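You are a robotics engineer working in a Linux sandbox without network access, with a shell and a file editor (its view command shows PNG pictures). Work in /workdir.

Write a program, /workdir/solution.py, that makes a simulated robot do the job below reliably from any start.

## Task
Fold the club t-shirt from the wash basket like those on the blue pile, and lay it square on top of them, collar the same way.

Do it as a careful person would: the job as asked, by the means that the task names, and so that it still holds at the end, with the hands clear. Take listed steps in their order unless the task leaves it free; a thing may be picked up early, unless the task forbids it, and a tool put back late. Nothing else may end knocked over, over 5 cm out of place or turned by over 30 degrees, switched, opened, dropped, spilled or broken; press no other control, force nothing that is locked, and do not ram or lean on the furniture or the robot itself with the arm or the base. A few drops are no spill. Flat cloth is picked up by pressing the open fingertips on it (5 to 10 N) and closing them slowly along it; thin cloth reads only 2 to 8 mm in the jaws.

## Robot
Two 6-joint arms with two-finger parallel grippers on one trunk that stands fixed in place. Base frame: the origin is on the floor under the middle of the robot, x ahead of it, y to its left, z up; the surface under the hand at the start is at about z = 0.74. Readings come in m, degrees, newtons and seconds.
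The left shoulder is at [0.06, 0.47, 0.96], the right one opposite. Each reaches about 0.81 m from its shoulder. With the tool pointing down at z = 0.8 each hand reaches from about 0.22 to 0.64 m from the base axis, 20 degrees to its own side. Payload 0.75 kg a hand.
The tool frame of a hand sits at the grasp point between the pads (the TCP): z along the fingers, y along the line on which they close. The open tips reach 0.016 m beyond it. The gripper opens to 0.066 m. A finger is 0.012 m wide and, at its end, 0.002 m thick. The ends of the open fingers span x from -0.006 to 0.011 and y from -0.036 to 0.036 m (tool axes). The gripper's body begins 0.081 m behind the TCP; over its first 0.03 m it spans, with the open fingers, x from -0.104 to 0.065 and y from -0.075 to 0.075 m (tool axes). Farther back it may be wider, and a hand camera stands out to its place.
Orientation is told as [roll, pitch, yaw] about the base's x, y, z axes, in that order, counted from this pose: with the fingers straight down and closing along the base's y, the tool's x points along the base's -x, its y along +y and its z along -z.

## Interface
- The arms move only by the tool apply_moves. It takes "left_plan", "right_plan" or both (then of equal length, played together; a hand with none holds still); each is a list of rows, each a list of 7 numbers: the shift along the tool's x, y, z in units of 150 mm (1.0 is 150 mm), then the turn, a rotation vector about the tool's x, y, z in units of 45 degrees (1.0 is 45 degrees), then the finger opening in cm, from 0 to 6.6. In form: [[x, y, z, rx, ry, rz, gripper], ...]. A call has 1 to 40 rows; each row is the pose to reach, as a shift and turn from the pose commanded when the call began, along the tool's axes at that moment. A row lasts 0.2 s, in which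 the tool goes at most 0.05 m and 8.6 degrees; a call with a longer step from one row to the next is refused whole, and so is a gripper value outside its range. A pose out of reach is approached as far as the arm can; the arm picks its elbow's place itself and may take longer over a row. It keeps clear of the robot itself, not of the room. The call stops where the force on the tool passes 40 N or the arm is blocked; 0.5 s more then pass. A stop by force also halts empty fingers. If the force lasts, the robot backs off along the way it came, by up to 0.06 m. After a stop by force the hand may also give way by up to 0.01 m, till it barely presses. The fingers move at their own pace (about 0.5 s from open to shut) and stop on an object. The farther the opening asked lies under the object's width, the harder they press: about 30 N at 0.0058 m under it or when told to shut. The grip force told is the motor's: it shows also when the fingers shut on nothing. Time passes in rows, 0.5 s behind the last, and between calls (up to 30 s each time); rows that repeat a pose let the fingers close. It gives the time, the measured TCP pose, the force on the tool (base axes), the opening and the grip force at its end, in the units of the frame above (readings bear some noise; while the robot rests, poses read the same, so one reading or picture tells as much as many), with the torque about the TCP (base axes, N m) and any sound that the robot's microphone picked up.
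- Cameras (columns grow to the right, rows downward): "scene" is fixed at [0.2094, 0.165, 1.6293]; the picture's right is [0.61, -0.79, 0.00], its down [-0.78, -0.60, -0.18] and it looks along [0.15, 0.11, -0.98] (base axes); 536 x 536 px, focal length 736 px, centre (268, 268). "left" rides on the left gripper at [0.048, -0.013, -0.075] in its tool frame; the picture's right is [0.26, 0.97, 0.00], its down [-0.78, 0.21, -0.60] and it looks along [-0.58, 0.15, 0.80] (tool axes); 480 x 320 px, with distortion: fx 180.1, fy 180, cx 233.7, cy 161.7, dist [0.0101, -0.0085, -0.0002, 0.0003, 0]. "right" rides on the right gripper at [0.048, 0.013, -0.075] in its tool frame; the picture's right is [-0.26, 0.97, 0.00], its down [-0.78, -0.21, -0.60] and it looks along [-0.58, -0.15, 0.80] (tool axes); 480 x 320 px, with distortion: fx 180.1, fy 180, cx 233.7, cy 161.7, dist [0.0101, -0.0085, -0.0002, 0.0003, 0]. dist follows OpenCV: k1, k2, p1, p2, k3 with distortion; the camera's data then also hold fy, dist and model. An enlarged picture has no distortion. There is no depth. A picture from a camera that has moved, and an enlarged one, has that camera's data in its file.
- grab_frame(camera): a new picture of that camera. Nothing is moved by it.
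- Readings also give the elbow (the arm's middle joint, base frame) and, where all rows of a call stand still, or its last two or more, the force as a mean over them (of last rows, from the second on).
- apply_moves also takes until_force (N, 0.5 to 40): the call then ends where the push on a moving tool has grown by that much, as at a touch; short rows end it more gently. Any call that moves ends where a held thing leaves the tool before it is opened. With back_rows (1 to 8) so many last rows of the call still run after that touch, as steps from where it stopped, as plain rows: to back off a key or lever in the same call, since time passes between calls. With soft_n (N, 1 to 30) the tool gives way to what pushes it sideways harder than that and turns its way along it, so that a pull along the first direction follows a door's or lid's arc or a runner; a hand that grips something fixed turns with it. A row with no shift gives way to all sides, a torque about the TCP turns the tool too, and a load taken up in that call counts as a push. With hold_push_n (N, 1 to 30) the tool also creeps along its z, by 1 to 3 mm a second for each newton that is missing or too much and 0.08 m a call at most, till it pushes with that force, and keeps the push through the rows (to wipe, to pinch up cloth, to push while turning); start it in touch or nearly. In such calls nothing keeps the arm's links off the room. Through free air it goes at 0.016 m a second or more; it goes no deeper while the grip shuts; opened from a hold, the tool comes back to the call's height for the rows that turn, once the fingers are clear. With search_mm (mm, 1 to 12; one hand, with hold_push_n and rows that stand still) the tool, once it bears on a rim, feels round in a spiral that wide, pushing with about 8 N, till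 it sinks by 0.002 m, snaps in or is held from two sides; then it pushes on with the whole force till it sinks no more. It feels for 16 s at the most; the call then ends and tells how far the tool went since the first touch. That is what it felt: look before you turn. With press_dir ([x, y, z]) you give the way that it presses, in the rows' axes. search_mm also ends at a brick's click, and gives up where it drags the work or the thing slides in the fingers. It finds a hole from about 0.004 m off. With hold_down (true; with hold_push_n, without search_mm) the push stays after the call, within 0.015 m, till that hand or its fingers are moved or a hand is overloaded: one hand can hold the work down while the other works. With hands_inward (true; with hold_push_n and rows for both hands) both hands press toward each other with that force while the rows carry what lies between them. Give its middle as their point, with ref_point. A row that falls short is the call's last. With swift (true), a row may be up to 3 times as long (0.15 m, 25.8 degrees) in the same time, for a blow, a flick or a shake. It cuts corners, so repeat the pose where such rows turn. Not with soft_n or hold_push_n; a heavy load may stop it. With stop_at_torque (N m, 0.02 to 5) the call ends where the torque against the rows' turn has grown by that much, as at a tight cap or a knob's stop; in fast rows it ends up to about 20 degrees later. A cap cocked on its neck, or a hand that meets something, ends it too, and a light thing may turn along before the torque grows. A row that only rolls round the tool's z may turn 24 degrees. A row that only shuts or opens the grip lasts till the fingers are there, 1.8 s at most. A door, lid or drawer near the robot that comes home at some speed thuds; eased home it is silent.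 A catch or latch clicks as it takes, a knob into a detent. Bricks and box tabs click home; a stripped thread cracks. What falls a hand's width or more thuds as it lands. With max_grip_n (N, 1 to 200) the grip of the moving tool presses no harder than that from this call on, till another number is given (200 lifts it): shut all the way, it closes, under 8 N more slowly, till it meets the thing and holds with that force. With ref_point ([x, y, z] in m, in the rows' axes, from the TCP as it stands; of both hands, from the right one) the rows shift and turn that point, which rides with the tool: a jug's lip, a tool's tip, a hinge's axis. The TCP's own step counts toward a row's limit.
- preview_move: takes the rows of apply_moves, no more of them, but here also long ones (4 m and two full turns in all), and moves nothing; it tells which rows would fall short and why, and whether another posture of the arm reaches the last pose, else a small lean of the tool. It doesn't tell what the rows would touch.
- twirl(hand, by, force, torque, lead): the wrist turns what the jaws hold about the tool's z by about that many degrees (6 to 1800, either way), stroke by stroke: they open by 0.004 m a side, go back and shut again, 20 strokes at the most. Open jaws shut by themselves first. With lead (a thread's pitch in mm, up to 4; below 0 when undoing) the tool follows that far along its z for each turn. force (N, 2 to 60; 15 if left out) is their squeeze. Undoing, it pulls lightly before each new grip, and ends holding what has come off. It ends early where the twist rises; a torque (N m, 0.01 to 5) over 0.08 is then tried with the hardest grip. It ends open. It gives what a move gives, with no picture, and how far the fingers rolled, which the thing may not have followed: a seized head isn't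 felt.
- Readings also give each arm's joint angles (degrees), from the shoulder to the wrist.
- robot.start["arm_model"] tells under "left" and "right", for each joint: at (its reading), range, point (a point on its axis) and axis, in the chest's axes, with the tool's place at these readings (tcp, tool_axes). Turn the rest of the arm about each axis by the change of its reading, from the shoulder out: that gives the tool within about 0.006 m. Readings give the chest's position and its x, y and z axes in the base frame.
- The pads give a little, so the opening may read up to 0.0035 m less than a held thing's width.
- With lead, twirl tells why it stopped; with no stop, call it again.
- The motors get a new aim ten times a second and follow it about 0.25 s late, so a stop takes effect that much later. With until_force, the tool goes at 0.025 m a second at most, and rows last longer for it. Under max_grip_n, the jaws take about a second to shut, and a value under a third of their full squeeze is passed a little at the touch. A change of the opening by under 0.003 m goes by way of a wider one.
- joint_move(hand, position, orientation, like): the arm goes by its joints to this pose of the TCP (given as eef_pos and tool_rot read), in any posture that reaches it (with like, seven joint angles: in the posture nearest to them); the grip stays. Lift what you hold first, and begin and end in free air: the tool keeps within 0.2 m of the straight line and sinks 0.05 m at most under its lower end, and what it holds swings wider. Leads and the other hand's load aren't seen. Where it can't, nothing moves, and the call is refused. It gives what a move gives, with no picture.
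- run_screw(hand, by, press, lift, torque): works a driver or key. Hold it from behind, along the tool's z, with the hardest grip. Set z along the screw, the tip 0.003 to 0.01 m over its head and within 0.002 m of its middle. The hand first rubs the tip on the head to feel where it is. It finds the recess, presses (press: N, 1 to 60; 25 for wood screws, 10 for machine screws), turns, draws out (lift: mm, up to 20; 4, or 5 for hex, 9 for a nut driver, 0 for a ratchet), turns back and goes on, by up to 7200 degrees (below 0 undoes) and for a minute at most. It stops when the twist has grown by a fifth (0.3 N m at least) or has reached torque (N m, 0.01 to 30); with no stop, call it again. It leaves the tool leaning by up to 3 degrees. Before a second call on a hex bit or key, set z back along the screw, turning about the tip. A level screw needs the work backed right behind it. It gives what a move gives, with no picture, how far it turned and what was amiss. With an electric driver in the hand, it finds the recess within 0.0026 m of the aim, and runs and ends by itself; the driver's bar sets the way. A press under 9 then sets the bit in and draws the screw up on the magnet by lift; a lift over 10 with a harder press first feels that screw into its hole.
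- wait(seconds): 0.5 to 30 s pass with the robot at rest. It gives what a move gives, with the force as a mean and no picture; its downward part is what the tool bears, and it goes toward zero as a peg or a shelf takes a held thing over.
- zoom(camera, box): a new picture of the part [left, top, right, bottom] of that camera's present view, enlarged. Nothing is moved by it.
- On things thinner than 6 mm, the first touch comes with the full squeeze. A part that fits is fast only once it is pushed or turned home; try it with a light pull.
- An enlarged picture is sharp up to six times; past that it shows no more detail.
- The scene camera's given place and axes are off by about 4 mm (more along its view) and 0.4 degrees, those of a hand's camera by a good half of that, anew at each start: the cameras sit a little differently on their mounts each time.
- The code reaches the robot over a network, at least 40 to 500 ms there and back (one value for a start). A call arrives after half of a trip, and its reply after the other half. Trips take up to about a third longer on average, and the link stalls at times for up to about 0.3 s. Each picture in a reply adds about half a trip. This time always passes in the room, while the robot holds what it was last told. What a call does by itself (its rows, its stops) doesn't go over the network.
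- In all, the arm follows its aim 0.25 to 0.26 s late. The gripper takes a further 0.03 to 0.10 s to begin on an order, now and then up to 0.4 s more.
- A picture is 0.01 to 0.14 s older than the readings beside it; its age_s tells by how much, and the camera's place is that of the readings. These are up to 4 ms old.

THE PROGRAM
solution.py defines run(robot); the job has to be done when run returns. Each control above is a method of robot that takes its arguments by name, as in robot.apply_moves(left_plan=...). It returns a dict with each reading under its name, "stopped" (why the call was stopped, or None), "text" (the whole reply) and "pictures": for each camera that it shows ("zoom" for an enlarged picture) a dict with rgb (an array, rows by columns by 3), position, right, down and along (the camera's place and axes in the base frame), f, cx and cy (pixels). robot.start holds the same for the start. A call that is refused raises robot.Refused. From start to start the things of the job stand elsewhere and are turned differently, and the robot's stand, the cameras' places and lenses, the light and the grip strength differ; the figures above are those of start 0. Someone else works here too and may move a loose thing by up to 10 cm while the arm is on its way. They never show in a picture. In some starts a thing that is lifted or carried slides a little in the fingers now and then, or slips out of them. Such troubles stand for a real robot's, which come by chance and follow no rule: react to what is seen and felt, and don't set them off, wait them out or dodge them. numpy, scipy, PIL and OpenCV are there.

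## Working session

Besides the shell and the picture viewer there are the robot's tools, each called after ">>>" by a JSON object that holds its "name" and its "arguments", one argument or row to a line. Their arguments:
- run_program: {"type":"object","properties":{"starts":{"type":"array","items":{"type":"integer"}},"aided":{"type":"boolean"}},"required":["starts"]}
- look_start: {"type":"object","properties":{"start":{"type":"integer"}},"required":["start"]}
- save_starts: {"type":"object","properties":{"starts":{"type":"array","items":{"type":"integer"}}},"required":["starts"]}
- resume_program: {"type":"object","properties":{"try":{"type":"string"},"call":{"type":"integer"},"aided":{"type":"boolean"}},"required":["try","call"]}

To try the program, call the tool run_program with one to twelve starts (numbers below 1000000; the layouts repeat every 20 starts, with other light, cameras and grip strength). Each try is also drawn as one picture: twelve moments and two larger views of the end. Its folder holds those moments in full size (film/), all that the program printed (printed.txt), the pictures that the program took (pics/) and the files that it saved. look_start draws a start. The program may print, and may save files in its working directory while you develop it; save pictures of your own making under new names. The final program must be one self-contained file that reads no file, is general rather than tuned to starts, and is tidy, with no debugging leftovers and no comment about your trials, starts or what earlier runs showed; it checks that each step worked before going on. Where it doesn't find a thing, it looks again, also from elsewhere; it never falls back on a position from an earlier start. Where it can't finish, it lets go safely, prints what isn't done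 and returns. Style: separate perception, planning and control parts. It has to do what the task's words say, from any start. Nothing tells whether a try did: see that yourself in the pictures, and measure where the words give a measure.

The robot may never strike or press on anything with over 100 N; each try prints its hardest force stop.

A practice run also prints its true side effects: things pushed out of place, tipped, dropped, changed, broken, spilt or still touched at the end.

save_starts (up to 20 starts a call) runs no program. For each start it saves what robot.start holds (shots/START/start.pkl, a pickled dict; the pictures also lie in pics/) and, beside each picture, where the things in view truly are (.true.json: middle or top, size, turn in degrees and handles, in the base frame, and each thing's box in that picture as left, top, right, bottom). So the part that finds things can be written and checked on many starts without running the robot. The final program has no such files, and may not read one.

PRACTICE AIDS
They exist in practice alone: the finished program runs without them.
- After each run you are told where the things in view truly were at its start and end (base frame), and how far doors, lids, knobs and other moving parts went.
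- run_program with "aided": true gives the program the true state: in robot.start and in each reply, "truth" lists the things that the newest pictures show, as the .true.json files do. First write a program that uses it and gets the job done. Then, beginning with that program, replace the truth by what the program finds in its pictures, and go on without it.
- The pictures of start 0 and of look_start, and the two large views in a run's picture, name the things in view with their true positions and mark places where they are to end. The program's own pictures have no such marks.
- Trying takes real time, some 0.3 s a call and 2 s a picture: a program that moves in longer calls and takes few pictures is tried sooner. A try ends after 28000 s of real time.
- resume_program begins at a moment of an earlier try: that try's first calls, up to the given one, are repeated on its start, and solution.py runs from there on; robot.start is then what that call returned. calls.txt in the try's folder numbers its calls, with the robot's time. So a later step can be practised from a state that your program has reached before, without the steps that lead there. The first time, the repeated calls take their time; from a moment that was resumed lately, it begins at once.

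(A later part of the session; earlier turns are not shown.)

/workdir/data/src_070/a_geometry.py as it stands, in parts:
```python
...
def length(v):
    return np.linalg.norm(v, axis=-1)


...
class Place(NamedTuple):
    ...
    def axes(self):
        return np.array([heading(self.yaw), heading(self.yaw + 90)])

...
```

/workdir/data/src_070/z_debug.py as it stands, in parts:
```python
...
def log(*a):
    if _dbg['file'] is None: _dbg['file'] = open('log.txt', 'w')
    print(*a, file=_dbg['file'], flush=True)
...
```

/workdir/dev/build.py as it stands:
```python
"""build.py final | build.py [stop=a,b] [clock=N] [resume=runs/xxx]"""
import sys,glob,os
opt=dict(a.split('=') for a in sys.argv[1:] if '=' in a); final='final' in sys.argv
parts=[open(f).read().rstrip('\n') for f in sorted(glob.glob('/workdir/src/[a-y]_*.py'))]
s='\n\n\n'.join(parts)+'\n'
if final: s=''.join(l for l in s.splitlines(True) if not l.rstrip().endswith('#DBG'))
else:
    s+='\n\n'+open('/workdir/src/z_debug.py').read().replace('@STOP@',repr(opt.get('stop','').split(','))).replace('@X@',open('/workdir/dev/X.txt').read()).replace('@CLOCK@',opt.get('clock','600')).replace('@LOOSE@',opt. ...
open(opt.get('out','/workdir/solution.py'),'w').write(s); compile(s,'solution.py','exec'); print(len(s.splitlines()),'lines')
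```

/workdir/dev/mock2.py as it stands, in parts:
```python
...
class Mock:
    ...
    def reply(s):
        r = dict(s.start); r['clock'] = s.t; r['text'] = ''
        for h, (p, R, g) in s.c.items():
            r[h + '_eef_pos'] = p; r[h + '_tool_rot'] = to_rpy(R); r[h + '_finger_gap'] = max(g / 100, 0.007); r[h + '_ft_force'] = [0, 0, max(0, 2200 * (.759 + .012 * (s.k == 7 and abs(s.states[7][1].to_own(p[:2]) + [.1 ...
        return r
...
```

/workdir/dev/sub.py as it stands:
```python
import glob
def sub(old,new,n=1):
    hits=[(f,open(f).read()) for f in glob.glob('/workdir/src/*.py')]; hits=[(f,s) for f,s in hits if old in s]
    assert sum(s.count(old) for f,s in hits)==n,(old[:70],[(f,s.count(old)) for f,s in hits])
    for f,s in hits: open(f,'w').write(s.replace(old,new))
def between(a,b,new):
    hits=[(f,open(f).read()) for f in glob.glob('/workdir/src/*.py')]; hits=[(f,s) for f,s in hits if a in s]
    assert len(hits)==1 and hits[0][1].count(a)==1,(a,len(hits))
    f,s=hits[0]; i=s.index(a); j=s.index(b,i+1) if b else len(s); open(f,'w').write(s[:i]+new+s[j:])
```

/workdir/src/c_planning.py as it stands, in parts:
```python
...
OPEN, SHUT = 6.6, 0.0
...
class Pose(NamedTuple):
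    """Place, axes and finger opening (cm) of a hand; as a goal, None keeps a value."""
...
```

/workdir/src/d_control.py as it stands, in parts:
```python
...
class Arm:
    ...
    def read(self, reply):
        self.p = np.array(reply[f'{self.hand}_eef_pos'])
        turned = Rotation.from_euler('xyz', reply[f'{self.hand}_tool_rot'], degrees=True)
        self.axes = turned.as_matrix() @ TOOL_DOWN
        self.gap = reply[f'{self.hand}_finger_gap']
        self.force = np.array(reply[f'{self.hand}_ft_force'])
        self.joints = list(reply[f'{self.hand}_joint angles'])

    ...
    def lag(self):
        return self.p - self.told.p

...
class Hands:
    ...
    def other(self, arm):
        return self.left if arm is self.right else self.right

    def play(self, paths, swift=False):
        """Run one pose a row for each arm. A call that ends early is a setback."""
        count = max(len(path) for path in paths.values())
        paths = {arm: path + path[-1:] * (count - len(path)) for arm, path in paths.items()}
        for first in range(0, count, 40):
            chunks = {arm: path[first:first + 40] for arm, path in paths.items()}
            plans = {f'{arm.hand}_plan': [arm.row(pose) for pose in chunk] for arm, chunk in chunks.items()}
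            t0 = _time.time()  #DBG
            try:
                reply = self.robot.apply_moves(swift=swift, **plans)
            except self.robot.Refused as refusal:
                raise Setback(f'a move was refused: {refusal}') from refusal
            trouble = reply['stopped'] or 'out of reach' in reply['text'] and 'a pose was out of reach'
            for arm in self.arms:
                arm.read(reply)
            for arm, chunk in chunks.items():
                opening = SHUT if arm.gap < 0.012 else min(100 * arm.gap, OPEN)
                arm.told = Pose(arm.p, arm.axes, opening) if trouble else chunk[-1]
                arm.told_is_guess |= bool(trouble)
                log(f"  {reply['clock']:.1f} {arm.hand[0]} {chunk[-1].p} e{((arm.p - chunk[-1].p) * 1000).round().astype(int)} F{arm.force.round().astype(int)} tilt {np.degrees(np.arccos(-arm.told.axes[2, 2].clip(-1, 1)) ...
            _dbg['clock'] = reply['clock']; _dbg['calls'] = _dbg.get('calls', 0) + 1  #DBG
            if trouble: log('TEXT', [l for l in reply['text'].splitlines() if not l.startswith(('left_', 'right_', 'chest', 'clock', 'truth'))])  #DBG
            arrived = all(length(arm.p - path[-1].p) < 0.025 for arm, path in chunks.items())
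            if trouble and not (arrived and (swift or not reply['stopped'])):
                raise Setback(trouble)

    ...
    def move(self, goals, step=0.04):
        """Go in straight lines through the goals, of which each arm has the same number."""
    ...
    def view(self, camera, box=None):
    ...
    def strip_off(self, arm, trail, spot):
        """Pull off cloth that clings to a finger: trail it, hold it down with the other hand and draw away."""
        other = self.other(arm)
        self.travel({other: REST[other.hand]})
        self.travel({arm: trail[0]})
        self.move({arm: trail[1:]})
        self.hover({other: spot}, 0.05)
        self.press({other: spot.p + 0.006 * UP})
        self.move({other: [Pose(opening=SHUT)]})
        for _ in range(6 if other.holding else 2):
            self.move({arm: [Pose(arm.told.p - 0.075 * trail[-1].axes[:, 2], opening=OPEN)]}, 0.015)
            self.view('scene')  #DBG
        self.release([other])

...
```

```bash
cd /workdir && grep -v "register\| 1\.4[56]" runs/071_start416/log.txt | cut -c1-150 | head -150; ls runs/071_start416 runs/071_start416/pics | grep png | tr '\n' ' '
```

```text
resumed 470.1 470.1 inspect
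STEP inspect at 470.1
  473.4 l [0.25 0.6  1.07] e[ 6 -2  0] F[2 0 2] tilt 0 gap 35.6 q[-33 -23 111   0  93  -4] t14
  498.0 r [ 0.57 -0.18  1.24] e[  5   2 -13] F[-3 -2 -4] tilt 50 gap 20.2 q[ 25  31  23  14  80 -34] t11
  502.1 r [ 0.57 -0.1   0.78] e[ -6   0 -19] F[2 2 1] tilt 35 gap 19.9 q[ 30  56  65  36  39 -65] t16
  505.5 l [0.57 0.03 0.88] e[ -5   0 -15] F[-3  4  1] tilt 35 gap 65.9 q[ 36  56  43  23  56 -43] t20
  506.8 l [0.57 0.03 0.81] e[ -5   0 -10] F[ 1 -1  0] tilt 35 gap 65.9 q[ 36  60  48  26  46 -48] t8
  508.2 l [0.575 0.03  0.792] e[ -7   3 -16] F[-4  3  0] tilt 35 gap 65.9 q[ 35  63  46  26  46 -49] t9
  509.3 l [0.577 0.027 0.788] e[ -7   4 -14] F[-3  3  2] tilt 35 gap 65.9 q[ 35  65  44  26  47 -49] t7
  510.4 l [0.577 0.027 0.785] e[ -6   4 -13] F[-4  2  1] tilt 35 gap 65.9 q[ 35  65  43  26  47 -49] t7
  511.5 l [0.577 0.027 0.782] e[ -5   3 -11] F[-5  4  4] tilt 35 gap 65.9 q[ 35  65  43  26  47 -49] t7
  512.6 l [0.577 0.027 0.779] e[-5  3 -9] F[-5  5  7] tilt 35 gap 65.9 q[ 35  66  43  26  47 -49] t7
  515.7 l [0.577 0.027 0.779] e[ 0  2 -8] F[-2  0  6] tilt 35 gap 6.9 q[ 35  66  42  27  46 -49] t19
  517.8 r [ 0.555 -0.14   0.841] e[ -9   4 -25] F[ 2  2 -1] tilt 35 gap 65.7 q[ 27  44  77  37  41 -68] t12
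  520.7 r [ 0.541 -0.181  0.903] e[-15  15 -25] F[ 3  6 -3] tilt 35 gap 65.5 q[ 24  33  84  36  47 -68] t20
  523.4 r [ 0.526 -0.221  0.964] e[-23  32 -35] F[  4  12 -11] tilt 35 gap 65.5 q[ 22  25  87  34  54 -68] t20
  526.2 r [ 0.511 -0.262  1.026] e[-24  42 -69] F[  8  17 -17] tilt 35 gap 65.7 q[ 19  21  87  33  64 -67] t16
  528.4 r [ 0.496 -0.302  1.087] e[ -14   82 -127] F[ 2  4 -2] tilt 31 gap 65.7 q[ 19  21  86  33  66 -67] t10
TEXT ["right joints allow a turn about the tool's z of: [240.0, -100.0]", 'stops so far: 1', 'stopped in row 4 (right hand): the arm was blocked; the 
SETBACK stopped in row 4 (right hand): the arm was blocked; the commanded pose is now the measured one 
  529.5 r [ 0.482 -0.22   0.97 ] e[ -3   0 -10] F[-1  3 -4] tilt 31 gap 65.8 q[ 19  21  86  33  67 -66] t6
  531.4 r [ 0.482 -0.22   1.09 ] e[ -7   8 -36] F[  1   9 -17] tilt 31 gap 65.9 q[ 20  20  69  30  85 -55] t9
  532.5 l [0.577 0.027 0.789] e[-51 -88  62] F[  1 -10  13] tilt 35 gap 5.7 q[ 43  62  39  30  45 -49] t5
  534.6 l [0.577 0.027 0.909] e[-39 -45   3] F[ 0  0 -1] tilt 35 gap 39.8 q[ 40  56  35  24  60 -41] t8
STEP inspect at 534.6
  539.4 l [0.25 0.6  1.07] e[ -2 -16 -18] F[2 0 1] tilt 0 gap 35.8 q[-36 -26 117   5  90 -10] t14
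  564.0 r [ 0.57 -0.18  1.24] e[ -3   1 -10] F[-1  0  0] tilt 50 gap 20.2 q[ 25  26  32  14  75 -35] t13
  568.2 r [ 0.57 -0.1   0.78] e[ -8   2 -16] F[2 4 2] tilt 35 gap 20.3 q[ 30  55  66  36  39 -65] t20
  571.5 l [0.57 0.03 0.88] e[-36 -39  24] F[-3  3  0] tilt 35 gap 65.8 q[ 39  52  46  25  53 -45] t37
  573.1 l [0.57 0.03 0.81] e[-30 -47  30] F[0 1 0] tilt 35 gap 65.8 q[ 40  58  46  29  46 -49] t12
  574.9 l [0.6   0.077 0.752] e[-29 -52  25] F[-4  2  3] tilt 35 gap 65.9 q[ 34  64  46  34  44 -59] t13
  576.0 l [0.599 0.082 0.747] e[-26 -58  29] F[ 4 -1  6] tilt 35 gap 65.7 q[ 34  64  47  36  42 -61] t9
  577.2 l [0.599 0.082 0.744] e[-26 -58  32] F[2 0 6] tilt 35 gap 65.8 q[ 34  64  47  36  42 -61] t9
  578.3 l [0.599 0.082 0.741] e[-26 -58  34] F[0 1 6] tilt 35 gap 65.8 q[ 34  64  47  36  42 -61] t9
  579.4 l [0.599 0.082 0.738] e[-25 -59  37] F[-4  3  8] tilt 35 gap 65.9 q[ 34  64  47  36  42 -61] t9
  582.1 l [0.599 0.082 0.738] e[-27 -63  36] F[-2  2  7] tilt 35 gap 4.2 q[ 35  64  47  37  42 -62] t23
  584.2 r [ 0.555 -0.14   0.841] e[-16  13 -25] F[ 2  4 -3] tilt 35 gap 65.7 q[ 28  44  77  37  41 -68] t18
  587.0 r [ 0.541 -0.181  0.903] e[ -1  -3 -22] F[ 3  1 -1] tilt 35 gap 65.9 q[ 22  33  84  36  46 -68] t15
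  589.7 r [ 0.526 -0.221  0.964] e[ -2   4 -20] F[ 3  1 -1] tilt 35 gap 65.9 q[ 19  23  87  34  54 -68] t12
  592.5 r [ 0.511 -0.262  1.026] e[ -3   4 -22] F[ 1  0 -1] tilt 35 gap 65.9 q[ 14  15  87  32  63 -67] t10
  595.3 r [ 0.496 -0.302  1.087] e[ -1   2 -19] F[ 1  0 -1] tilt 35 gap 65.9 q[  9  10  82  31  74 -66] t15
  598.1 r [ 0.482 -0.343  1.149] e[  2   1 -19] F[0 0 0] tilt 35 gap 65.9 q[  3   7  74  32  86 -65] t12
  600.8 l [0.599 0.082 0.858] e[-37 -51   4] F[-1 -1 -2] tilt 35 gap 50.4 q[ 34  54  48  30  52 -53] t11
SETBACK the shirt clung to a finger 
  601.9 l [0.599 0.082 0.868] e[-37 -51   2] F[-1  0 -1] tilt 35 gap 50.4 q[ 34  54  48  30  53 -53] t3
  603.9 l [0.599 0.082 0.988] e[-35 -45  10] F[0 0 0] tilt 35 gap 50.4 q[ 34  49  33  24  68 -42] t1
STEP inspect at 603.9
  607.1 l [0.25 0.6  1.07] e[  4 -12 -23] F[1 1 0] tilt 0 gap 36.4 q[-36 -24 116   5  89 -10] t2
STEP start_over at 611.0
  618.5 r [ 0.572 -0.089  0.9  ] e[  5  -4 -21] F[-3 -3 -2] tilt 18 gap 44.9 q[36 58 32  0 75  0] t2
  619.9 r [ 0.572 -0.089  0.83 ] e[  4  -3 -11] F[ 1  0 -1] tilt 18 gap 44.9 q[36 58 42  0 63  0] t2
shift right [0.006 0.004] 0.02
  622.0 r [ 0.574 -0.082  0.784] e[ 2 -4 -7] F[-1  0  2] tilt 18 gap 44.9 q[37 63 41  0 58  0] t8
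  623.3 r [ 0.576 -0.081  0.772] e[ 1 -5 -5] F[-4 -3  6] tilt 18 gap 44.9 q[37 64 41  0 58  0] t9
  625.2 r [ 0.576 -0.081  0.772] e[-1  1 -6] F[-1  0  5] tilt 18 gap 6.9 q[37 64 41  0 57  0] t14
  627.2 r [ 0.576 -0.081  0.99 ] e[ -4   0 -31] F[-1  0 -1] tilt 25 gap 6.6 q[37 52 29  0 77  0] t13
  629.5 r [ 0.5  -0.12  1.24] e[ 11   3 -21] F[3 2 2] tilt 44 gap 6.6 q[38 29 26  0 84  0] t15
  633.6 r [ 0.62 -0.18  0.79] e[ -4   2 -11] F[-4 -2  3] tilt 10 gap 6.4 q[28 67 31  0 72  0] t25
  635.9 r [ 0.62 -0.18  0.91] e[ -4   1 -29] F[3 2 0] tilt 14 gap 59.6 q[28 60 26  0 83  0] t18
STEP return_pile at 635.9
follow Place(xy=array([ 0.358, -0.035]), yaw=-2.963761598074342) [ 0.002 -0.006] -0.3 0.91
PILE seen [ 0.358 -0.035] -3.0 
  644.3 l [0.365 0.11  0.9  ] e[-36 -28  18] F[-2  1  0] tilt 14 gap 65.9 q[ 51  18  95  14  55 -53] t2
  645.6 l [0.365 0.11  0.83 ] e[-28 -37  24] F[1 0 0] tilt 14 gap 65.9 q[ 51  25  97  16  44 -56] t1
  647.4 l [0.365 0.11  0.778] e[-26 -40  21] F[-1  0  0] tilt 14 gap 65.9 q[ 51  32  98  18  37 -60] t1
  648.5 l [0.365 0.11  0.764] e[-27 -39  20] F[-2  3  4] tilt 14 gap 65.8 q[ 51  34  98  19  36 -61] t1
  649.6 l [0.365 0.11  0.748] e[-27 -39  19] F[-2  1  2] tilt 14 gap 65.9 q[ 51  36  98  20  34 -62] t1
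  650.7 l [0.365 0.11  0.741] e[-27 -40  24] F[-6  8 14] tilt 14 gap 65.9 q[ 50  36  98  20  34 -63] t1
  651.9 l [0.365 0.11  0.779] e[-27 -39   7] F[ 1 -1 -1] tilt 14 gap 65.9 q[ 50  34  98  19  37 -60] t1
  653.2 l [0.363 0.068 0.779] e[-29 -35  18] F[-2  2  2] tilt 14 gap 65.9 q[ 54  36  90  16  40 -54] t1
  654.5 l [0.368 0.034 0.751] e[-17 -42  43] F[-4  6 17] tilt 14 gap 65.8 q[ 55  43  79  15  43 -55] t1
SETBACK the fingers rode up on the pile 
  655.6 l [0.368 0.034 0.761] e[-21 -40  27] F[ 1 -1  1] tilt 14 gap 65.9 q[ 55  43  79  15  44 -55] t1
  657.6 l [0.368 0.034 0.881] e[-35 -29   3] F[0 0 0] tilt 14 gap 65.9 q[ 56  34  76  12  59 -51] t2
STEP return_pile at 657.6
  660.3 l [0.25 0.6  1.07] e[  4 -17 -16] F[1 0 2] tilt 0 gap 36.0 q[-35 -25 116   5  90  -9] t1
follow Place(xy=array([ 0.358, -0.103]), yaw=-12.255445403812502) [ 0.001 -0.001] -1.0 0.88
PILE seen [ 0.358 -0.103] -12.3 
  666.0 l [0.389 0.038 0.9  ] e[-36 -31  18] F[-2  2 -1] tilt 14 gap 65.9 q[ 53  33  70  13  66 -58] t2
  667.4 l [0.389 0.038 0.83 ] e[-29 -36  27] F[ 0 -1  2] tilt 14 gap 65.9 q[ 53  38  73  14  57 -60] t1
  668.9 l [0.389 0.038 0.775] e[-27 -39  27] F[0 1 0] tilt 14 gap 65.9 q[ 53  44  74  15  50 -62] t1
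  670.1 l [0.389 0.038 0.758] e[-27 -41  25] F[1 0 1] tilt 14 gap 65.9 q[ 53  46  74  16  48 -62] t1
  671.2 l [0.389 0.038 0.742] e[-25 -43  37] F[-5  7 16] tilt 14 gap 65.2 q[ 53  46  74  16  47 -63] t1
SETBACK the fingers came down on something 
  672.3 l [0.389 0.038 0.752] e[-26 -43  28] F[0 1 7] tilt 14 gap 65.9 q[ 53  46  74  16  47 -63] t1
  674.2 l [0.389 0.038 0.872] e[-35 -32   7] F[0 0 0] tilt 14 gap 65.9 q[ 53  36  72  13  62 -59] t1
STEP return_pile at 674.2
  677.0 l [0.25 0.6  1.07] e[ -1 -14 -18] F[2 1 1] tilt 0 gap 36.0 q[-36 -25 116   5  90 -11] t2
follow Place(xy=array([ 0.359, -0.105]), yaw=-11.940007503997833) [0.001 0.   ] -0.3 0.88
PILE seen [ 0.359 -0.105] -11.9 
  682.6 l [0.389 0.037 0.9  ] e[-43 -36  16] F[-2  3  0] tilt 14 gap 65.9 q[ 54  34  70  13  65 -56] t2
  683.9 l [0.389 0.037 0.83 ] e[-32 -43  25] F[0 0 0] tilt 14 gap 65.9 q[ 54  40  71  14  57 -59] t1
  685.5 l [0.389 0.037 0.777] e[-30 -44  24] F[-1  0  1] tilt 14 gap 65.9 q[ 54  45  73  15  50 -61] t1
  686.6 l [0.389 0.037 0.761] e[-30 -44  25] F[1 0 0] tilt 14 gap 65.9 q[ 54  46  73  15  49 -61] t1
  687.7 l [0.389 0.037 0.745] e[-28 -46  36] F[-3  6 13] tilt 14 gap 65.4 q[ 54  47  73  16  47 -62] t1
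SETBACK the fingers came down on something 
  688.8 l [0.389 0.037 0.755] e[-28 -46  26] F[ 0 -2  5] tilt 14 gap 65.9 q[ 54  47  73  16  47 -62] t1
  690.8 l [0.389 0.037 0.875] e[-40 -29   8] F[ 0  1 -2] tilt 14 gap 65.9 q[ 54  36  72  13  62 -58] t2
STEP return_pile at 690.8
  693.5 l [0.25 0.6  1.07] e[  6 -14 -18] F[1 1 0] tilt 0 gap 36.0 q[-35 -24 116   5  90 -10] t2
follow Place(xy=array([ 0.359, -0.108]), yaw=-12.404990879159271) [0.001 0.   ] -0.5 0.88
PILE seen [ 0.359 -0.108] -12.4 
  699.1 l [0.39  0.034 0.9  ] e[-46 -33  16] F[-3  2 -1] tilt 14 gap 65.9 q[ 55  34  70  13  65 -56] t2
  700.4 l [0.39  0.034 0.83 ] e[-36 -40  24] F[0 0 2] tilt 14 gap 65.9 q[ 54  39  72  14  56 -59] t1
  701.9 l [0.39  0.034 0.778] e[-34 -43  24] F[0 0 0] tilt 14 gap 65.9 q[ 54  45  73  15  51 -61] t1
  703.0 l [0.39  0.034 0.761] e[-33 -42  23] F[-1  1  1] tilt 14 gap 65.9 q[ 54  46  73  15  49 -62] t1
  704.2 l [0.39  0.034 0.745] e[-30 -45  36] F[-4  7 13] tilt 14 gap 65.2 q[ 54  47  73  16  48 -62] t2
SETBACK the fingers came down on something 
  705.3 l [0.39  0.034 0.755] e[-30 -45  26] F[-2  0  7] tilt 14 gap 65.9 q[ 54  47  73  16  48 -62] t2
  707.2 l [0.39  0.034 0.875] e[-38 -31   5] F[ 0  0 -1] tilt 14 gap 65.9 q[ 54  37  71  13  62 -58] t2
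STEP return_pile at 707.2
  710.0 l [0.25 0.6  1.07] e[  4 -13 -20] F[1 1 1] tilt 0 gap 36.0 q[-36 -24 116   5  90 -10] t2
follow Place(xy=array([ 0.36, -0.11]), yaw=-12.780104089039355) [ 0.001 -0.002] -1.2 0.89
PILE seen [ 0.36 -0.11] -12.8 
  715.6 l [0.392 0.032 0.9  ] e[-41 -26  20] F[-2  1  0] tilt 14 gap 65.9 q[ 54  33  69  13  67 -58] t2
  716.9 l [0.392 0.032 0.83 ] e[-29 -34  22] F[0 0 1] tilt 14 gap 65.9 q[ 53  40  71  14  57 -60] t1
  718.5 l [0.392 0.032 0.78 ] e[-30 -40  21] F[-1  1  0] tilt 14 gap 65.9 q[ 54  45  72  15  52 -61] t1
  719.6 l [0.392 0.032 0.764] e[-29 -40  22] F[0 1 1] tilt 14 gap 65.9 q[ 54  47  72  15  50 -62] t1
  720.7 l [0.392 0.032 0.748] e[-27 -43  32] F[-4  6 11] tilt 14 gap 65.5 q[ 54  48  71  16  49 -62] t1
SETBACK the fingers came down on something 
  721.8 l [0.392 0.032 0.758] e[-27 -43  23] F[1 0 4] tilt 14 gap 65.9 q[ 54  48  71  16  49 -62] t2
  723.7 l [0.392 0.032 0.878] e[-38 -30   7] F[-1  1  0] tilt 14 gap 65.9 q[ 54  37  70  13  64 -58] t2
STEP return_pile at 723.7
  726.5 l [0.25 0.6  1.07] e[  1 -14 -21] F[1 1 1] tilt 0 gap 36.0 q[-36 -25 117   5  90 -10] t2
follow Place(xy=array([ 0.36 , -0.112]), yaw=-12.683824120115304) [0.001 0.001] -0.1 0.88
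PILE seen [ 0.36  -0.112] -12.7 
  732.1 l [0.392 0.03  0.9  ] e[-46 -31  23] F[-3  2  0] tilt 14 gap 65.9 q[ 54  34  68  13  67 -56] t2
  733.4 l [0.392 0.03  0.83 ] e[-35 -40  29] F[0 0 1] tilt 14 gap 65.9 q[ 54  40  70  14  58 -59] t1
  734.9 l [0.392 0.03  0.773] e[-33 -43  27] F[0 0 2] tilt 14 gap 65.9 q[ 54  46  71  15  51 -61] t1
  736.0 l [0.392 0.03  0.758] e[-33 -43  26] F[0 2 5] tilt 14 gap 65.8 q[ 54  48  71  15  50 -62] t1
  737.2 l [0.392 0.03  0.742] e[-29 -47  39] F[-5  8 16] tilt 14 gap 65.2 q[ 54  48  71  16  48 -62] t2
SETBACK the fingers came down on something 
  738.3 l [0.392 0.03  0.752] e[-30 -46  29] F[-1  0  8] tilt 14 gap 65.9 q[ 54  48  71  16  49 -62] t2
  740.3 l [0.392 0.03  0.872] e[-36 -30   1] F[-1  0  0] tilt 14 gap 65.9 q[ 54  38  70  14  62 -59] t2
STEP return_pile at 740.3
  743.0 l [0.25 0.6  1.07] e[  1 -18 -23] F[1 1 1] tilt 0 gap 36.0 q[-35 -25 117   5  89  -9] t2
follow Place(xy=array([ 0.362, -0.116]), yaw=-13.197881065654286) [0.001 0.002] 0.1 0.88
PILE seen [ 0.362 -0.116] -13.2 
  748.8 l [0.395 0.026 0.9  ] e[-47 -31  26] F[-2  3  1] tilt 14 gap 65.9 q[ 55  35  66  13  68 -56] t2
  750.1 l [0.395 0.026 0.83 ] e[-37 -40  30] F[-1  0  0] tilt 14 gap 65.9 q[ 54  40  68  14  59 -59] t1
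  751.6 l [0.395 0.026 0.772] e[-33 -42  28] F[ 0 -1  1] tilt 14 gap 65.9 q[ 54  47  70  15  52 -61] t1
  752.8 l [0.395 0.026 0.757] e[-34 -41  24] F[-1  2  2] tilt 14 gap 65.9 q[ 54  48  70  15  51 -62] t1
  753.9 l [0.395 0.026 0.741] e[-30 -47  40] F[-5  7 15] tilt 14 gap 65.2 q[ 54  49  69  16  50 -62] t2
SETBACK the fingers came down on something 
  755.0 l [0.395 0.026 0.751] e[-30 -47  30] F[ 0 -2  7] tilt 14 gap 65.9 q[ 54  49  69  16  50 -62] t1
  756.9 l [0.395 0.026 0.871] e[-38 -29   4] F[-1  0 -1] tilt 14 gap 65.9 q[ 54  39  68  13  63 -59] t1
STEP return_pile at 756.9
  759.9 l [0.25 0.6  1.07] e[  1 -13 -21] F[1 2 0] tilt 0 gap 36.0 q[-36 -25 117   5  89 -10] t2
follow Place(xy=array([ 0.364, -0.12 ]), yaw=-13.689697770484969) [0.001 0.001] -0.2 0.88
PILE seen [ 0.364 -0.12 ] -13.7 
d001_close.png d002_pair.png d003_pair.png d004_pair.png d005_pair.png d006_pair.png d007_pair.png d008_pair.png d009_pair.png d010_pair.png d011_pair.png d012_pair.png d013_pair.png d014_pair.png d015_pair.png film.png 296_right.png 299_right.png 302_right.png 306_right.png 309_right.png 312_right.png 313_left.png 314_right.png 327_scene.png 329_scene.png 331_scene.png 333_scene.png 342_right.png 345_right.png 348_right.png 351_right.png 355_right.png 358_right.png 359_left.png 360_right.png 372_scene.png 374_scene.png 376_scene.png 378_scene.png 380_scene.png 382_scene.png 388_right.png 389_left.png 392_right.png 394_right.png 397_right.png 408_right.png 409_zoom.png 423_right.png 424_zoom.png 435_right.png 436_zoom.png 446_right.png 447_zoom.png 458_right.png 459_zoom.png 469_right.png 470_zoom.png 481_right.png 482_zoom.png 492_right.png 493_zoom.png 503_right.png 504_zoom.png 515_right.png 516_zoom.png 526_right.png 527_zoom.png 538_right.png 539_zoom.png 559_right.png 560_zoom.png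 581_right.png 582_zoom.png 
```

View /workdir/runs/071_start416/film.png

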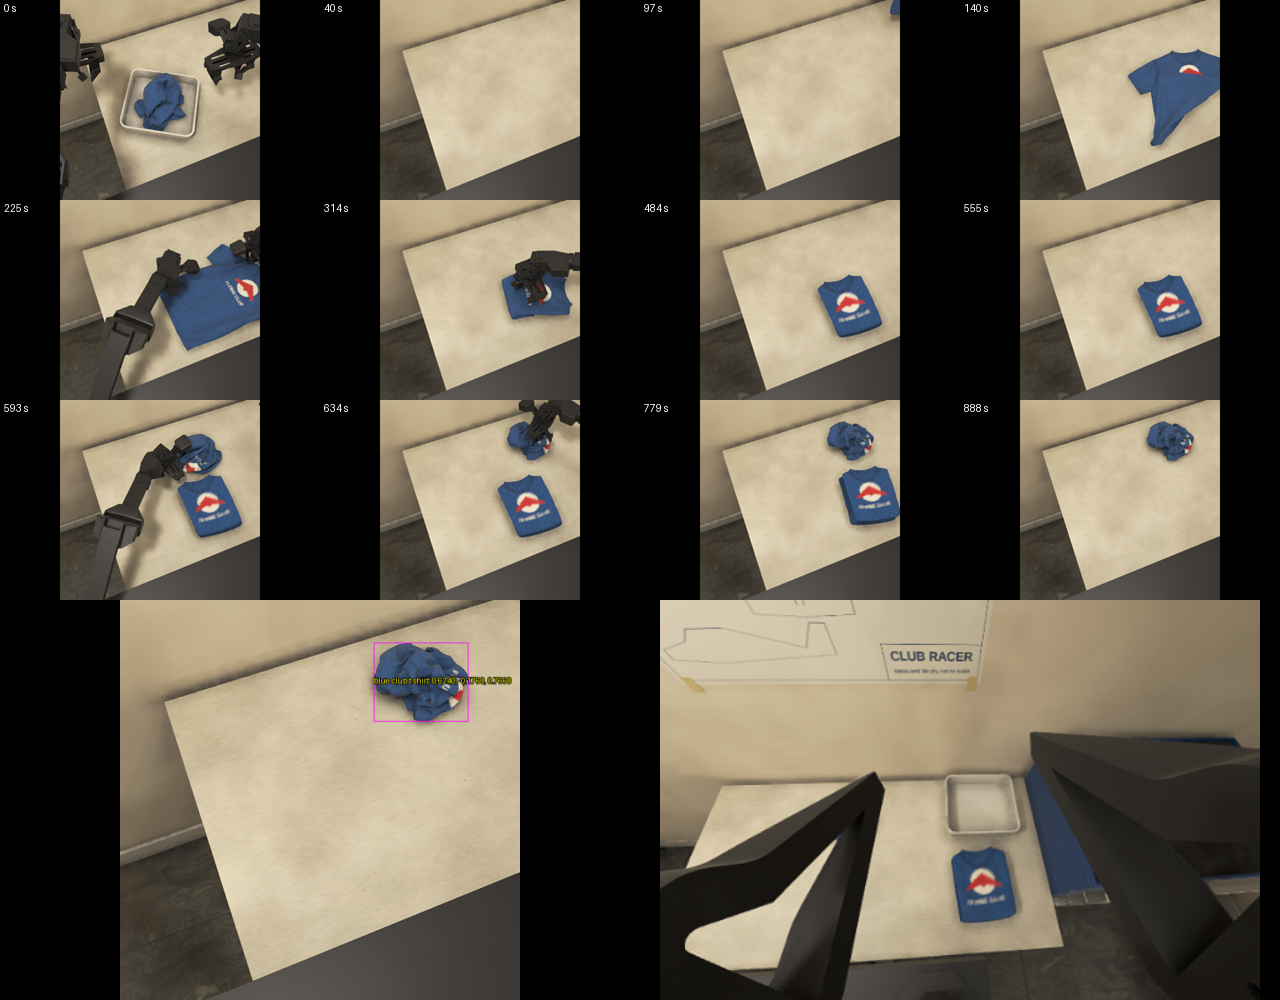

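```bash
cd /workdir/dev && cat > /tmp/p.py <<'E'
exec(open('sub.py').read())
sub('''        for _ in range(6 if other.holding else 2):
            self.move({arm: [Pose(arm.told.p - 0.075 * trail[-1].axes[:, 2], opening=OPEN)]}, 0.015)
            self.view('scene')  #DBG
''','''        for _ in range(7):
            if other.holding and length(arm.lag) < 0.06:
                self.move({arm: [Pose(arm.told.p - 0.06 * trail[-1].axes[:, 2], opening=OPEN)]}, 0.015)
''')
sub('''            for arm in self.arms:
                arm.read(reply)
            for arm, chunk in chunks.items():
                opening = SHUT if arm.gap < 0.012 else min(100 * arm.gap, OPEN)
                arm.told = Pose(arm.p, arm.axes, opening) if trouble else chunk[-1]
                arm.told_is_guess |= bool(trouble)
''','''            for arm in self.arms:
                arm.read(reply)
                if reply['stopped'] or trouble and arm in chunks:
                    arm.told = Pose(arm.p, arm.axes, SHUT if arm.gap < 0.012 else min(100 * arm.gap, OPEN))
                elif arm in chunks:
                    arm.told = chunks[arm][-1]
                arm.told_is_guess |= bool(trouble or swift and length(arm.lag[:2]) > 0.03)
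            for arm, chunk in chunks.items():  #DBG
''')
E
python3 -c "exec(open('/tmp/p.py').read())"; cd /workdir; python3 - <<'E'
import re,glob,numpy as np
v=[]
for f in glob.glob('runs/070_start*/log.txt')+glob.glob('runs/069_start*/log.txt'):
    for l in open(f):
        m=re.search(r' e\[\s*(-?\d+)\s+(-?\d+)\s+(-?\d+)\]',l)
        if m and np.hypot(int(m[1]),int(m[2]))>27: print(f[5:17],l[:100].rstrip())
E
python3 dev/build.py resume=runs/070_start416 clock=900 stop=spread,return_pile; grep -h -B3 -A8 "out of reach" runs/070_start422/log.txt | cut -c1-400
```

```text
070_start422   343.9 r [ 0.109 -0.275  1.459] e[ 29  80 -26] F[0 0 1] tilt 53 gap 65.4 q[ 74   0  13   1 114 120]
070_start416   791.2 l [ 0.352 -0.071  0.812] e[ 19 -26  79] F[ 2 -2  1] tilt 29 gap 2.7 q[ 60  40  70   9  31 -1
069_start409   411.8 r [ 0.343 -0.223  0.755] e[  6 -32   9] F[0 1 0] tilt 1 gap 66.1 q[ 37  26 118  -2  38 -40]
069_start402   673.8 r [ 0.346 -0.304  0.76 ] e[  0 -44   4] F[-1  0  0] tilt 1 gap 66.0 q[ 24  20 129  -2  32 -5
2113 lines
  341.2 r [0.352 0.034 0.89 ] e[ -2  -7 -21] F[-1 -2 -1] tilt 0 gap 59.5 q[ 60  58  32   0  93 -37] t10
STEP spread at 341.2
  343.9 r [ 0.109 -0.275  1.459] e[ 29  80 -26] F[0 0 1] tilt 53 gap 65.4 q[ 74   0  13   1 114 120] t2
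TEXT ['right hand out of reach, approached as far as the arm can: row 10 (row 10: the arm is stretched; short by 0.023 m and 5.0 degrees)', "right joints allow a turn about the tool's z of: [50.0, -290.0]"]
ANCHOR refused it found no way there; nothing moved
  345.3 r [ 0.091 -0.272  1.459] e[ 1 -3 -2] F[0 0 3] tilt 61 gap 65.4 q[ 80 -21  35   1 104 148] t1
register [-1.8 -3.6  1.8] own [-1.2  2.5 -3.5] {'near': (168, -0.0, 0.0), 'left': (106, 0.0, 0.001), 'far': (32, 0.001, 0.001)} [ 0.006  0.    -0.004]
LIE ENDS sc 0.23=0.62-0.42 sp 0.00 yaw -65 up 0 A 0.051|co 0.8 sh 0.4/0.2 sl 0.2/0.0|fl 0.0/1.0 he 0.0/0.3 
ANCHOR right 348.6 None [ 2.  2. -3.] 0.7965074895384111
  351.7 r [ 0.349 -0.437  0.867] e[3 1 3] F[1 0 2] tilt 0 gap 35.5 q[  6   1 129   0  51 -82] t3
  351.7 l [0.35  0.036 0.867] e[-9  2 -7] F[-2  2  0] tilt 0 gap 41.3 q[ 57  40  69   0  74 -33] t3
  352.7 r [ 0.349 -0.437  0.797] e[1 0 1] F[0 1 0] tilt 0 gap 35.5 q[  6  12 133   0  36 -83] t1
```

>>> {"name": "resume_program", "arguments": {
  "try": "070_start416",
  "call": 251
}}

```text
start 416: the program ran to its end; ended at 811 s after 204 calls; force stops 0; side effects: club pile was pushed out of place; picture: runs/072_start416/film.png
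truly, at the start (base frame, m): blue club t-shirt middle [0.432, 0.124, 0.776], its own corners (two of the hem, then the upper outer ends) [[0.392, 0.109, 0.746], [0.431, 0.153, 0.745], [0.45, 0.214, 0.745], [0.44, 0.063, 0.745]], the middle of its top edge [0.476, 0.171, 0.769], 20% lying open; wash basket middle [0.424, 0.13, 0.77], turned -121.0 degrees
truly, at the end (base frame, m): blue club t-shirt middle [0.642, -0.165, 0.764], its own corners (two of the hem, then the upper outer ends) [[0.628, -0.222, 0.746], [0.643, -0.206, 0.761], [0.652, -0.166, 0.741], [0.587, -0.122, 0.741]], the middle of its top edge [0.74, -0.133, 0.742], 21% lying open; folded blue t-shirt middle [0.365, -0.034, 0.771], turned -94.0 degrees; folded blue t-shirt middle [0.364, -0.045, 0.75], turned -94.0 degrees
looking: the table's edges are not in sight
inspect: the shirt clung to a finger
inspect: the fingers met nothing
inspect: the fingers met nothing
inspect: the shirt clung to a finger
inspect: the fingers met nothing
inspect: the fingers met nothing
inspect: the shirt clung to a finger
```

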